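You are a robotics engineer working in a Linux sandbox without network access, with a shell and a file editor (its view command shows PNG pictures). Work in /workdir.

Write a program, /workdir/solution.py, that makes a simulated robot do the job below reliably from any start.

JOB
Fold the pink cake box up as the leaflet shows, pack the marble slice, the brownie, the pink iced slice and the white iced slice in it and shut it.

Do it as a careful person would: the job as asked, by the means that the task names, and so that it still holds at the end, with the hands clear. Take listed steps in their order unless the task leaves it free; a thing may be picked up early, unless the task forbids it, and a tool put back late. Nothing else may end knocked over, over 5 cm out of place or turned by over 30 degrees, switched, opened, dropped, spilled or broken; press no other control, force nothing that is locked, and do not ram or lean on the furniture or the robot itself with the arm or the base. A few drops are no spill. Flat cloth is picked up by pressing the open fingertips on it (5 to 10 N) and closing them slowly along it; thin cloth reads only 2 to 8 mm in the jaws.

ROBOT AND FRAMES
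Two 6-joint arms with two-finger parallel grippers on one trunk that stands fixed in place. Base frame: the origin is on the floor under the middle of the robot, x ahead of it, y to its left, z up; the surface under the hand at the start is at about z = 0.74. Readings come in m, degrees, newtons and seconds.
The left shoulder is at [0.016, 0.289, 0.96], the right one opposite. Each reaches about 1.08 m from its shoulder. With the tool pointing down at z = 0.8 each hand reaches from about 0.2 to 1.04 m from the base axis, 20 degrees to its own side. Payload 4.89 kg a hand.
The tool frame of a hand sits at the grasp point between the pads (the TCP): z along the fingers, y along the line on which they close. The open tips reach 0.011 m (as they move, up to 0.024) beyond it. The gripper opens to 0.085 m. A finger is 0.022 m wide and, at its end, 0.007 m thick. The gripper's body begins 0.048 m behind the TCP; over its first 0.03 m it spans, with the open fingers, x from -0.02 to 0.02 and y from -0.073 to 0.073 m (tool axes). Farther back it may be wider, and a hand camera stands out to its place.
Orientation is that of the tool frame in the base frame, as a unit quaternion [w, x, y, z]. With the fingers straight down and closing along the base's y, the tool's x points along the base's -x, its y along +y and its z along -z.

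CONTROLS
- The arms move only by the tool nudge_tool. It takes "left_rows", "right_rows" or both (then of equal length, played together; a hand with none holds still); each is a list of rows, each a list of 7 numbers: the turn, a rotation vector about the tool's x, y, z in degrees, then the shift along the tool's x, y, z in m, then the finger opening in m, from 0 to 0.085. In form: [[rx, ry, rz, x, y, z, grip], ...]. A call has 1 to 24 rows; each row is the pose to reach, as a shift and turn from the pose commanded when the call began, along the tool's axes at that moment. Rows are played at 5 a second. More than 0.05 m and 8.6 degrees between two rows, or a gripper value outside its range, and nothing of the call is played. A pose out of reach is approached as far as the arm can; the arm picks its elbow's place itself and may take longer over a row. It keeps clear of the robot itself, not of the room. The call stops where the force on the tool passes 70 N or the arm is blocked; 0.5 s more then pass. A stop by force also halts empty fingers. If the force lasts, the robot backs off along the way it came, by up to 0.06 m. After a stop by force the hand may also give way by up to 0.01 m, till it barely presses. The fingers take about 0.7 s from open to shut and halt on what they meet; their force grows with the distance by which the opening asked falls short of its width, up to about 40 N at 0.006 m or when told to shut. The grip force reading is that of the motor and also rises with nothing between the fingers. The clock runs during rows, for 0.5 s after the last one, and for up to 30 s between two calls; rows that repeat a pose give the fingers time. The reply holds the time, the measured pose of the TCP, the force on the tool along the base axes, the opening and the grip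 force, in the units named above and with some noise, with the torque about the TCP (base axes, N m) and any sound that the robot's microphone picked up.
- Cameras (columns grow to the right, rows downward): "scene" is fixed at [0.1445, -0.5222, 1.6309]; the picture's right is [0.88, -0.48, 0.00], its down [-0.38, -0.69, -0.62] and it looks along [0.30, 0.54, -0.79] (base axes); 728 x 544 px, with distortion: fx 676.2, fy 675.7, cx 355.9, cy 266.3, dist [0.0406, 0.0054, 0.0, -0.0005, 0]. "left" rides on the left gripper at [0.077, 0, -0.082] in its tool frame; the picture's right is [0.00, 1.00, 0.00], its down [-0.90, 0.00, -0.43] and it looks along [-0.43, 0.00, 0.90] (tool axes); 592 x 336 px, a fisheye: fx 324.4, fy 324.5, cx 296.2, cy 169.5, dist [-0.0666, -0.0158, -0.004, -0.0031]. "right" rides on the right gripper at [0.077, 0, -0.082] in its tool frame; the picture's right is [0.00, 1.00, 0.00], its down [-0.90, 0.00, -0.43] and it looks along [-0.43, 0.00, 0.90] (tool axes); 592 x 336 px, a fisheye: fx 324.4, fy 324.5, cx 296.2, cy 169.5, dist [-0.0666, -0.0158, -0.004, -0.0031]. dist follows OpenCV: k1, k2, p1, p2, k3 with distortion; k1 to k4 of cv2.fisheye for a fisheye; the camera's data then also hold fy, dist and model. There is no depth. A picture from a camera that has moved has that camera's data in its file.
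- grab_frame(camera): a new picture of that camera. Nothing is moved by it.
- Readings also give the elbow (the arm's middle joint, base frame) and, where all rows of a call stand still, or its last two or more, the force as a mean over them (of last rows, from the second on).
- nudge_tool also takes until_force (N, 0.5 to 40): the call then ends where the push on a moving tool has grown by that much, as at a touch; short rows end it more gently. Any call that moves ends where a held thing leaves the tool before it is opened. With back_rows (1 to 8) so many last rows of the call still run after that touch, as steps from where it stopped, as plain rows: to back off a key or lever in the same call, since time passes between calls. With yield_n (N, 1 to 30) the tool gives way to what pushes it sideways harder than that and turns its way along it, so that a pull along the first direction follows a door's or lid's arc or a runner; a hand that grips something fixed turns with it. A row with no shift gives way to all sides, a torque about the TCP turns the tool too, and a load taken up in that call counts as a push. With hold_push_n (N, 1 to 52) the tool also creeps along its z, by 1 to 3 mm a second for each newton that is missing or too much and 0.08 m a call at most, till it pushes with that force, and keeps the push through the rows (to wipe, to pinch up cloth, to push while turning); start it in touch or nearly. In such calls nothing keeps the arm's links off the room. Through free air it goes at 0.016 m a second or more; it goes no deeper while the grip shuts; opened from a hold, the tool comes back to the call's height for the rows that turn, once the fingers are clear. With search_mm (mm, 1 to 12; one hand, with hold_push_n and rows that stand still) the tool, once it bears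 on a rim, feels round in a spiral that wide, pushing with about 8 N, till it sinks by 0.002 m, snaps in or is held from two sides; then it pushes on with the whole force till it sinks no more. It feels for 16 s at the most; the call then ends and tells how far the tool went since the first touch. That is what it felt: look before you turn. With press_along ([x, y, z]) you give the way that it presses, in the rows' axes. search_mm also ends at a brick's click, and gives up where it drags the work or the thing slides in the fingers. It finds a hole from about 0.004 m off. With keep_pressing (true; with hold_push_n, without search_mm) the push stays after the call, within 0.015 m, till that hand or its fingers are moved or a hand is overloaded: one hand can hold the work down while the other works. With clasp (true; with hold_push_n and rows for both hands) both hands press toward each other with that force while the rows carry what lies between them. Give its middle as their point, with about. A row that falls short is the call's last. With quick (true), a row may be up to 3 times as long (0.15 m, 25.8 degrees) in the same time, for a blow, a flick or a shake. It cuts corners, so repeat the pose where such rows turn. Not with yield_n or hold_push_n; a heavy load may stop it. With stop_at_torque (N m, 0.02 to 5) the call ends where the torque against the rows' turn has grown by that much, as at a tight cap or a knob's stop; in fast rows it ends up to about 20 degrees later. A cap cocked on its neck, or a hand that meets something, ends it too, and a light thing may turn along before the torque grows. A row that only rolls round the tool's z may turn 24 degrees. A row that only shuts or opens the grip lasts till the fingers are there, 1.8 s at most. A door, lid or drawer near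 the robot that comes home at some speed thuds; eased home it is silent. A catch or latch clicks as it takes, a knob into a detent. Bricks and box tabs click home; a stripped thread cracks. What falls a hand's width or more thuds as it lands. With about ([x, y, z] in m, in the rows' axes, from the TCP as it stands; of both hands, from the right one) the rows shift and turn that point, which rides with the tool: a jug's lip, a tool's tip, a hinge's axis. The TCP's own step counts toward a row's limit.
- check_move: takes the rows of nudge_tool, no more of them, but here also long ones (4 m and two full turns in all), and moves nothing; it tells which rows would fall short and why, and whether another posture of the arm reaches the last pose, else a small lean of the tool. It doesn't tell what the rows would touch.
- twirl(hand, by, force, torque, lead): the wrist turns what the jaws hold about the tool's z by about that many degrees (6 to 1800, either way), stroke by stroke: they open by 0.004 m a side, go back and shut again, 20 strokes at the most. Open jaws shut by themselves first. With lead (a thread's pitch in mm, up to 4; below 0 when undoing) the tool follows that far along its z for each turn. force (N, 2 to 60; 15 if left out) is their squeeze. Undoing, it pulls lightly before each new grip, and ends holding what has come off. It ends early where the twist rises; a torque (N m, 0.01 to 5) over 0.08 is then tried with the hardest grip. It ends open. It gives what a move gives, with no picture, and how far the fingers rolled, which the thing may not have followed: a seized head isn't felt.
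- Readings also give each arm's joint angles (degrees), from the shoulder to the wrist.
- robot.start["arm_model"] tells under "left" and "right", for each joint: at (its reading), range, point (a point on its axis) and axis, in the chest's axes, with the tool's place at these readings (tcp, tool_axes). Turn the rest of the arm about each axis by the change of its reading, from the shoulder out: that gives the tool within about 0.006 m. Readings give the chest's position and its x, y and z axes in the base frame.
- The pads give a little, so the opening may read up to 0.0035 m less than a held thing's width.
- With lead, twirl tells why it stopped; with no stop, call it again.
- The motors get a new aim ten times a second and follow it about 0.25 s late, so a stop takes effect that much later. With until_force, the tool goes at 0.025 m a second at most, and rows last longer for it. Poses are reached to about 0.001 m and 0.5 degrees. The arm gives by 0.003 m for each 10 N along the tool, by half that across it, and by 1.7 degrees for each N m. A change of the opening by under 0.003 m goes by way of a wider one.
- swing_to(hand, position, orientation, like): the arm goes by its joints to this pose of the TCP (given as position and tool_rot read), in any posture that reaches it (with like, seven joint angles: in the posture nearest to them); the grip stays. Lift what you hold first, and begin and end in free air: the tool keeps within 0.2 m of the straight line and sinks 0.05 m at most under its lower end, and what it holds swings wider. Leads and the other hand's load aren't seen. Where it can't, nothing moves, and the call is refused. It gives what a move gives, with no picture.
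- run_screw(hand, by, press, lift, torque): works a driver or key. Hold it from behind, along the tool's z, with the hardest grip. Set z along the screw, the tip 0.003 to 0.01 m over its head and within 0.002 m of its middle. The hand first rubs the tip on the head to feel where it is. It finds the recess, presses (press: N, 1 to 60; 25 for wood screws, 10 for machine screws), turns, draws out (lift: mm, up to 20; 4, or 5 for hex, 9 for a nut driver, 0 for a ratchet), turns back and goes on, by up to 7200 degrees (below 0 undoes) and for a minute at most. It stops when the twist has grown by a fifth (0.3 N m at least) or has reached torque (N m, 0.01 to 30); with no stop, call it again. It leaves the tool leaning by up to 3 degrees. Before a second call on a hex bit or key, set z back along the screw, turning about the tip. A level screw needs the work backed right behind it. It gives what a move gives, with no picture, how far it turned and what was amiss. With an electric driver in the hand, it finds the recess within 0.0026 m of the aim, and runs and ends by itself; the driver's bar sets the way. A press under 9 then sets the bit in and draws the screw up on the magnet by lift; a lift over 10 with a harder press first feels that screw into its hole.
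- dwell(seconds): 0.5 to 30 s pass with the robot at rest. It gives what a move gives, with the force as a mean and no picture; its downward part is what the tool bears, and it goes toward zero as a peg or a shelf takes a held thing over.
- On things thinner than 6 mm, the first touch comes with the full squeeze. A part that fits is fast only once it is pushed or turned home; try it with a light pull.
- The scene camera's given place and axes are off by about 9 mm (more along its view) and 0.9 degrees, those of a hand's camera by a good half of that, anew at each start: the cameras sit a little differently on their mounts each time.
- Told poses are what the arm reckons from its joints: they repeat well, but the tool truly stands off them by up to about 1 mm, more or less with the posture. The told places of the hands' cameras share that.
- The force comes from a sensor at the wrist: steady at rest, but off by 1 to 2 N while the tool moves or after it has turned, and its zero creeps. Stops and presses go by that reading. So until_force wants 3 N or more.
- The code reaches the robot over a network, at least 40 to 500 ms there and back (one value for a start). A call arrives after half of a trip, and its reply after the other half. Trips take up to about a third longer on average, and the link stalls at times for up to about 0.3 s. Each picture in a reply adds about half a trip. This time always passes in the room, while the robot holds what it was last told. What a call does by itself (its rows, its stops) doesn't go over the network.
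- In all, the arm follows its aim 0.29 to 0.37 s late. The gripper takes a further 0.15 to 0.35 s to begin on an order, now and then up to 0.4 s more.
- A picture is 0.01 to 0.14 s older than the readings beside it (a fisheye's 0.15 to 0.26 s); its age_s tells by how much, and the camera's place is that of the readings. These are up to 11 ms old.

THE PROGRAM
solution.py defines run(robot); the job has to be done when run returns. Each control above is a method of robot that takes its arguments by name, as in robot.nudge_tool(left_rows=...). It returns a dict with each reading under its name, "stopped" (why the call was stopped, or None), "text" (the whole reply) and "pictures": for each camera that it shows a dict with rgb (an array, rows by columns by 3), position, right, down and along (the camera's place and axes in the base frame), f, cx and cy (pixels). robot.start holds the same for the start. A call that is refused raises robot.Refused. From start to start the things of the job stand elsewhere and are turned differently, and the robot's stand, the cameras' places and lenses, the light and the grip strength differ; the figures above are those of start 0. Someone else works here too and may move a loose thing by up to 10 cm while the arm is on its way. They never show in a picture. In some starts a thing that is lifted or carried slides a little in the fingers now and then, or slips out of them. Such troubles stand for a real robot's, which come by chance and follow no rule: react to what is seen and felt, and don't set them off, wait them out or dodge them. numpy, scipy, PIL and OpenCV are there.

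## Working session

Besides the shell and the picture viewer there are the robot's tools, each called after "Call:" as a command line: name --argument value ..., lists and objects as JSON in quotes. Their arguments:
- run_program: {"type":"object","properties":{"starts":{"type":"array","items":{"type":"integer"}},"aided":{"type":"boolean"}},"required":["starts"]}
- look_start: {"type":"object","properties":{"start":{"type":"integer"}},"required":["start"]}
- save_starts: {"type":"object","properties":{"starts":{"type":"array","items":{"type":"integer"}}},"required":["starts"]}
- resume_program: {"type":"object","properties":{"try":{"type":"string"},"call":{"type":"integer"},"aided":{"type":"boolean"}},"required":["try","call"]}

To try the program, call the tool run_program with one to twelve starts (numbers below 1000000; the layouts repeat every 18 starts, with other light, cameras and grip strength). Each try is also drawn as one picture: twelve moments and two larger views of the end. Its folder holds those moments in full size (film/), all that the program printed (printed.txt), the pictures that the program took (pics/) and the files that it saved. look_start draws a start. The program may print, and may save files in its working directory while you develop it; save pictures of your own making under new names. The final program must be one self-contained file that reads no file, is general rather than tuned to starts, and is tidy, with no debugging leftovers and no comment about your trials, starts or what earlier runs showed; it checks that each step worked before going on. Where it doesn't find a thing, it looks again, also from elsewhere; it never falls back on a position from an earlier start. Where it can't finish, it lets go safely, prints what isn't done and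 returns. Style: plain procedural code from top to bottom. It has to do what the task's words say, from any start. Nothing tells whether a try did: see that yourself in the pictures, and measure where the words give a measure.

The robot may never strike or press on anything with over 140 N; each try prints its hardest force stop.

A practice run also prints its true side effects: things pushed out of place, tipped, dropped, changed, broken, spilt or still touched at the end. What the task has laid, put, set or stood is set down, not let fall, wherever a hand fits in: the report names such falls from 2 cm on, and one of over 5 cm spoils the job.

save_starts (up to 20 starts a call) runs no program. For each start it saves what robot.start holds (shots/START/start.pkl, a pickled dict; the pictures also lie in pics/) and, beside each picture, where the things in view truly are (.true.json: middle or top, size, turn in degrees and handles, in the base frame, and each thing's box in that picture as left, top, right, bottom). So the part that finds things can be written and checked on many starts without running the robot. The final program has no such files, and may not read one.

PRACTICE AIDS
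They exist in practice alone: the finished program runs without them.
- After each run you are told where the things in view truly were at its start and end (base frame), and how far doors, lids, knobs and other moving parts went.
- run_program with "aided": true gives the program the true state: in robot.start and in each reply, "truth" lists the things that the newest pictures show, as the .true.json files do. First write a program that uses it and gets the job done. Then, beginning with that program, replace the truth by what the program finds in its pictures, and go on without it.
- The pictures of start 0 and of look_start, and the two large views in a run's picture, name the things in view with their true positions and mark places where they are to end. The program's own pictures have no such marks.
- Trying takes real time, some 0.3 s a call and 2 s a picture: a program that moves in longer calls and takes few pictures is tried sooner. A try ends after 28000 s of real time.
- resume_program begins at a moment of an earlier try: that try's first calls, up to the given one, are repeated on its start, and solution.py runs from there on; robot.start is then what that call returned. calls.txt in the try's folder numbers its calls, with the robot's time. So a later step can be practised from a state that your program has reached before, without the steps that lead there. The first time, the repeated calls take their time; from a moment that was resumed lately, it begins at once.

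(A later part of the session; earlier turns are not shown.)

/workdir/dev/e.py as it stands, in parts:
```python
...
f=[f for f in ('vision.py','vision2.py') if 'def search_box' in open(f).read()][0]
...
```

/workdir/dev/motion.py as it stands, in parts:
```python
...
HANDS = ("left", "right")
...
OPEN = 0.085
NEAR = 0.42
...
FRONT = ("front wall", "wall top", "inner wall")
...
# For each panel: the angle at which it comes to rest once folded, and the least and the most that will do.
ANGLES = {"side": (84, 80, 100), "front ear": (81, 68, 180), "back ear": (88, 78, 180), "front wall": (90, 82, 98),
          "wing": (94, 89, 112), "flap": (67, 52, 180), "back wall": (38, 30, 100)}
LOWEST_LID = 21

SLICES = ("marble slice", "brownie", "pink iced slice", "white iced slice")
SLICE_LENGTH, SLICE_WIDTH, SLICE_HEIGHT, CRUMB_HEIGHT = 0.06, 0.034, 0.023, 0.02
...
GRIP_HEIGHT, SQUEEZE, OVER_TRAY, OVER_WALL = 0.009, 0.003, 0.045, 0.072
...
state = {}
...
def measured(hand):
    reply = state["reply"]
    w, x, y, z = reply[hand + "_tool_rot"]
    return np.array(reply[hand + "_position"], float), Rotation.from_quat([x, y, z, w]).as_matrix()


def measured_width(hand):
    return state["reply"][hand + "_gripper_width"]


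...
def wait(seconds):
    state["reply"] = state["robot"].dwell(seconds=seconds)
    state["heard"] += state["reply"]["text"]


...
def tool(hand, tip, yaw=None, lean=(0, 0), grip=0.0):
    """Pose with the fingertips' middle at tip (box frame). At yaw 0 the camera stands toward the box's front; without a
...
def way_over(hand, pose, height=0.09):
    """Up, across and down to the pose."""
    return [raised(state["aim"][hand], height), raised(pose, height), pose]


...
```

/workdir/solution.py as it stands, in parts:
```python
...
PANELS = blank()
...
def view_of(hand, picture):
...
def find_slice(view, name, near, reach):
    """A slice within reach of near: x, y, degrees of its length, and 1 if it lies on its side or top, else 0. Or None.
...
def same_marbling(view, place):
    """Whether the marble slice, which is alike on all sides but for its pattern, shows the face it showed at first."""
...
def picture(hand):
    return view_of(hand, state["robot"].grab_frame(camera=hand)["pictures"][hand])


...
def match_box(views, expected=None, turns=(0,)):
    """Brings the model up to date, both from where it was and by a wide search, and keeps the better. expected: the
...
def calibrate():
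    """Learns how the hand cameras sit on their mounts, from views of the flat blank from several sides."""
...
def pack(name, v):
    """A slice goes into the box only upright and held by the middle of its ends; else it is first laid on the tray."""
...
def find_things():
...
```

View /workdir/w/end.png

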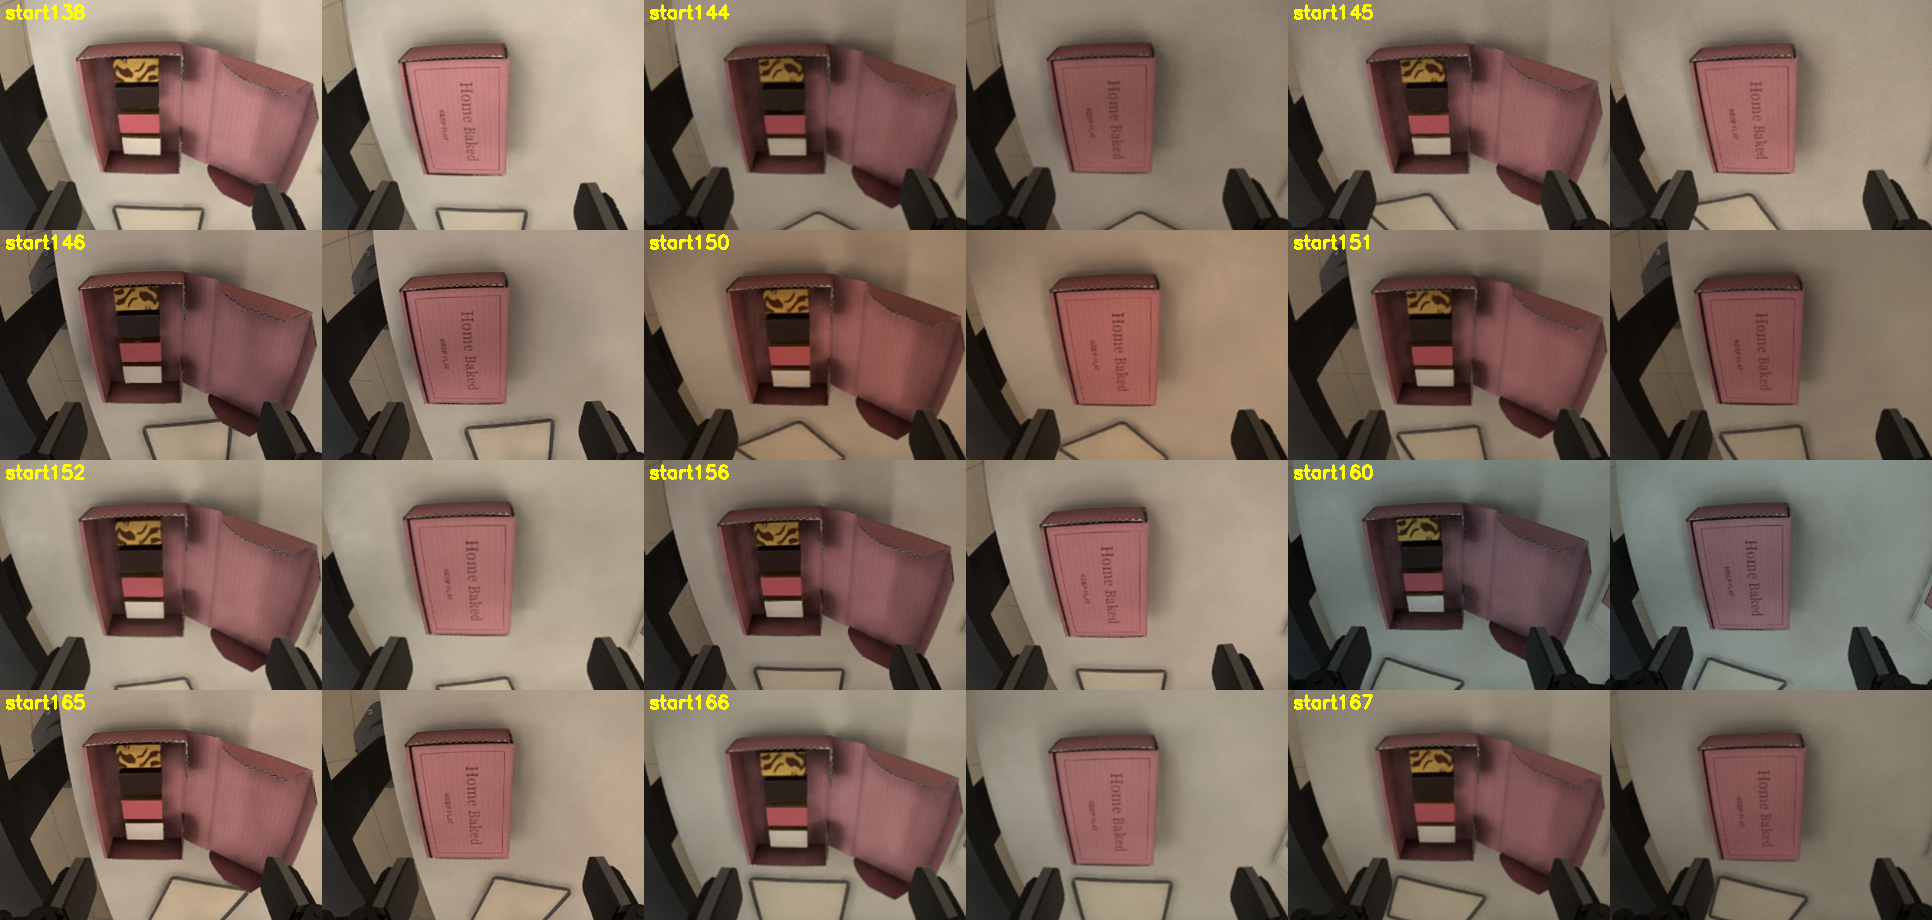

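```bash
cd /workdir/dev; cat > /tmp/mk138.py <<'E'
import glob,os,json,pickle,base64
exec(open('/workdir/dev/old/v86/solution.py').read())
run_='/workdir/runs/099_start138'
G=[int(l.split()[0]) for l in open(f'{run_}/calls.txt') if 'grab_frame' in l]
F=sorted([f for f in glob.glob(f'{run_}/pics/*.png') if '/000_' not in f],key=lambda f:int(os.path.basename(f).split('_')[0]))
def load(f):
    d=json.load(open(f[:-3]+'json')); d={k:(np.array(v) if isinstance(v,list) else v) for k,v in d.items()}
    d['rgb']=cv2.imread(f)[...,::-1].copy(); return view_of('left' if 'left' in os.path.basename(f) else 'right',d)
Q=list(F)
def look_from(**ways): return [load(Q.pop(0)) for h in ways]
state.update(aim={}, heard="", packing=True, hang=GRIP_HEIGHT, fixed=set(), alarms=[], box=np.zeros(3), bend=dict.fromkeys(PANELS, 0.0), mount={hand: np.zeros(6) for hand in HANDS})
find_things(); calibrate()
P=dict(zip(G,F))
v=load(P[225]); p=find_slice(v,'marble slice',state['slices']['marble slice'],0.04); same_marbling(v,p)
state['box']=np.array([0.4155,0.141,-0.8]); state['place']=np.array([NEAR,0.14,0.])
for n in state['bend']:
    k=n.removeprefix('left ').removeprefix('right ')
    if k in ANGLES: state['bend'][n]=float(ANGLES[k][0])
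held=[*FRONT,*[h+p for h in HANDS for p in (' side',' front ear')]]
state['bend'].update(dict.fromkeys(held,90.0)); state['fixed']=set(held)|{h+' back ear' for h in HANDS}
print(match_box([load(P[220]),load(P[221])],{'back wall':38,'flap':67}),state['box'],state['bend'])
v=load(P[258]); p=find_slice(v,'marble slice',state['slices']['marble slice'],0.04); state['slices']['marble slice']=p; print(p,same_marbling(v,p))
open('/workdir/dev/_res2.py','w').write(f'''

import pickle, base64
def run(robot):
    state.clear(); state.update(pickle.loads(base64.b64decode({base64.b64encode(pickle.dumps(state))!r}))); state['robot'] = robot; wait(0.5)
    for hand in HANDS: state["aim"][hand] = measured(hand) + (float(np.clip(measured_width(hand), 0, OPEN)),)
    global lay_on_tray, place_slice
    lay, put = lay_on_tray, place_slice
    def lay_on_tray(*a): print('lay', a); return lay(*a)
    def place_slice(*a): print('place', a); return put(*a)
    try:
        pack("marble slice", 0.0645); print('packed')
        look_from(right=way_over("right", tool("right", (0.003, 0.0945, 0.12), grip=OPEN)))
    except Trouble as trouble:
        print('Not done:', trouble)
''')
E
timeout 100 python3 /tmp/mk138.py && cat old/v86/solution.py _res2.py > ../solution.py; grep -n "def wait" -A4 motion.py
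```

```text
True [ 0.41329907  0.14050722 -0.94319423] {'base': 0.0, 'front wall': 90.0, 'wall top': 90.0, 'inner wall': 90.0, 'back wall': np.float64(36.29806091589942), 'lid': 0.0, 'flap': np.float64(68.98144006813621), 'left side': 90.0, 'left wing': np.float64(94.93374122839937), 'left front ear': 90.0, 'left back ear': 88.0, 'right side': 90.0, 'right wing': np.float64(95.80683464348999), 'right front ear': 90.0, 'right back ear': 88.0}
[  0.4855   -0.25925 -69.5       0.     ] False
151:def wait(seconds):
152-    state["reply"] = state["robot"].dwell(seconds=seconds)
153-    state["heard"] += state["reply"]["text"]
154-
155-
```

Call:
resume_program --try "099_start138" --call 258

```text
start 138: the program ran to its end; ended at 634 s after 55 calls; force stops 0; side effects: none; picture: runs/101_start138/film.png
truly, at the start (base frame, m): pink cake box middle [0.431, 0.224, 0.741], turned -107.0 degrees; marble slice middle [0.477, -0.259, 0.755], turned 88.0 degrees; pink cake box inside top [0.432, 0.223, 0.742], turned -107.0 degrees; brownie middle [0.479, -0.175, 0.755], turned 88.0 degrees; pink iced slice middle [0.379, -0.172, 0.755], turned 88.0 degrees; white iced slice middle [0.377, -0.256, 0.755], turned 88.0 degrees; pink cake box back wall middle [0.518, 0.198, 0.741], turned to -0.0 degrees (shut 90.0, open 0.0); pink cake box lid middle [0.601, 0.173, 0.741], turned to 0.0 degrees (shut 90.0, open 0.0); pink cake box right lid wing middle [0.573, 0.064, 0.741], turned to 0.0 degrees (shut 90.0, open 0.0); pink cake box right back ear middle [0.482, 0.081, 0.741], turned to 0.0 degrees (shut 90.0, open 0.0); pink cake box lid flap middle [0.681, 0.149, 0.741], turned to -0.0 degrees (shut 90.0, open 0.0); pink cake box right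 side middle [0.396, 0.106, 0.741], turned to -0.0 degrees (shut 90.0, open 0.0); pink cake box left lid wing middle [0.636, 0.279, 0.741], turned to 0.0 degrees (shut 90.0, open 0.0); pink cake box left back ear middle [0.552, 0.315, 0.741], turned to 0.0 degrees (shut 90.0, open 0.0); pink cake box left side middle [0.466, 0.341, 0.741], turned to -0.0 degrees (shut 90.0, open 0.0); pink cake box front wall middle [0.344, 0.249, 0.741], turned to -0.0 degrees (shut 90.0, open 0.0)
truly, at the end (base frame, m): pink cake box middle [0.415, 0.141, 0.741], turned -91.0 degrees; marble slice middle [0.418, 0.206, 0.753], turned 89.0 degrees; pink cake box inside top [0.416, 0.141, 0.742], turned -91.0 degrees; brownie middle [0.479, -0.175, 0.755], turned 88.0 degrees; pink iced slice middle [0.379, -0.172, 0.755], turned 88.0 degrees; white iced slice middle [0.377, -0.256, 0.755], turned 88.0 degrees; pink cake box left side middle [0.417, 0.237, 0.767], turned to 89.1 degrees (shut 90.0, open 0.0); pink cake box left back ear middle [0.479, 0.208, 0.767], turned to 89.3 degrees (shut 90.0, open 0.0); pink cake box wall top middle [0.353, 0.142, 0.793], turned to 84.4 degrees (shut 90.0, open 0.0); pink cake box inner wall middle [0.356, 0.142, 0.768], turned to 94.8 degrees (shut 90.0, open 0.0); pink cake box left lid wing middle [0.563, 0.229, 0.826], turned to 94.3 degrees (shut 90.0, open 0.0); pink cake box front wall middle [0.35, 0.142, 0.767], turned to 89.5 degrees (shut 90.0, open 0.0); pink cake box back wall middle [0.501, 0.139, 0.757], turned to 36.6 degrees (shut 90.0, open 0.0); pink cake box lid middle [0.57, 0.138, 0.809], turned to 0.2 degrees (shut 90.0, open 0.0); pink cake box right back ear middle [0.476, 0.071, 0.767], turned to 89.9 degrees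 (shut 90.0, open 0.0); pink cake box right side middle [0.414, 0.044, 0.767], turned to 89.1 degrees (shut 90.0, open 0.0)
truly, parts that move: pink cake box back wall turns from 90 (shut) to 0 (open) degrees: -0 at the start, -2.4 to 38.8 on the way, 36.6 at the end; pink cake box lid turns from 90 (shut) to 0 (open) degrees: 0 at the start, -0.9 to 11.1 on the way, 0.2 at the end; pink cake box right lid wing turns from 90 (shut) to 0 (open) degrees: 0 at the start, 0 to 160.7 on the way, 94.6 at the end; pink cake box right back ear turns from 90 (shut) to 0 (open) degrees: 0 at the start, -10.1 to 157.6 on the way, 89.9 at the end; pink cake box lid flap turns from 90 (shut) to 0 (open) degrees: -0 at the start, -0.2 to 123.4 on the way, 69.4 at the end; pink cake box right side turns from 90 (shut) to 0 (open) degrees: -0 at the start, -0 to 142.6 on the way, 89.1 at the end; pink cake box left lid wing turns from 90 (shut) to 0 (open) degrees: 0 at the start, 0 to 160.4 on the way, 94.3 at the end; pink cake box left back ear turns from 90 (shut) to 0 (open) degrees: 0 at the start, -9.9 to 157.3 on the way, 89.3 at the end
lay ('marble slice', np.float64(1.0))
lay ('marble slice', np.float64(1.0))
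place (0.0645,)
packed
```

```bash
cd /workdir/dev; cp old/v86/solution.py ../solution.py; cmp ../solution.py ../runs/100_start167/solution.py && echo "final restored"; grep -n "pickle\|base64\|open(\|truth\|print(" ../solution.py
python3 - <<'E'
import glob,os,cv2,numpy as np
def srt(r): return sorted([f for f in glob.glob(f'/workdir/runs/{r}/pics/*right.png') if '/000_' not in f],key=lambda f:int(os.path.basename(f).split('_')[0]))
G=[int(l.split()[0]) for l in open('/workdir/runs/099_start138/calls.txt') if 'grab_frame' in l]
A=sorted([f for f in glob.glob('/workdir/runs/099_start138/pics/*.png') if '/000_' not in f],key=lambda f:int(os.path.basename(f).split('_')[0]))
F=[dict(zip(G,A))[225]]+srt('101_start138')[-7:]
ims=[cv2.imread(f)[20:280,130:470].copy() for f in F]
for i,im in enumerate(ims): cv2.putText(im,'at first' if i==0 else os.path.basename(F[i]),(4,16),0,0.55,(0,255,255),1)
ims=(ims+[np.zeros_like(ims[0])]*8)[:8]
cv2.imwrite('/workdir/w/m.png',np.vstack([np.hstack(ims[:4]),np.hstack(ims[4:])]))
E
```

```text
final restored
1316:        print(f"Stopped: {trouble}. Not done: {', '.join(words for words, _ in steps)}.")
```

View /workdir/w/m.png

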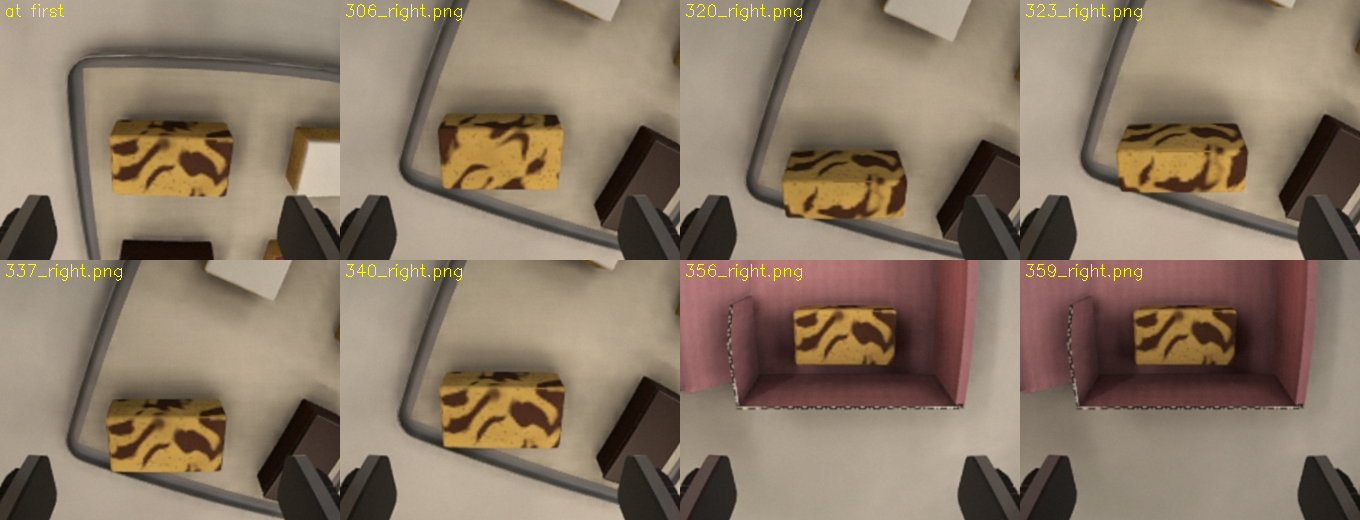

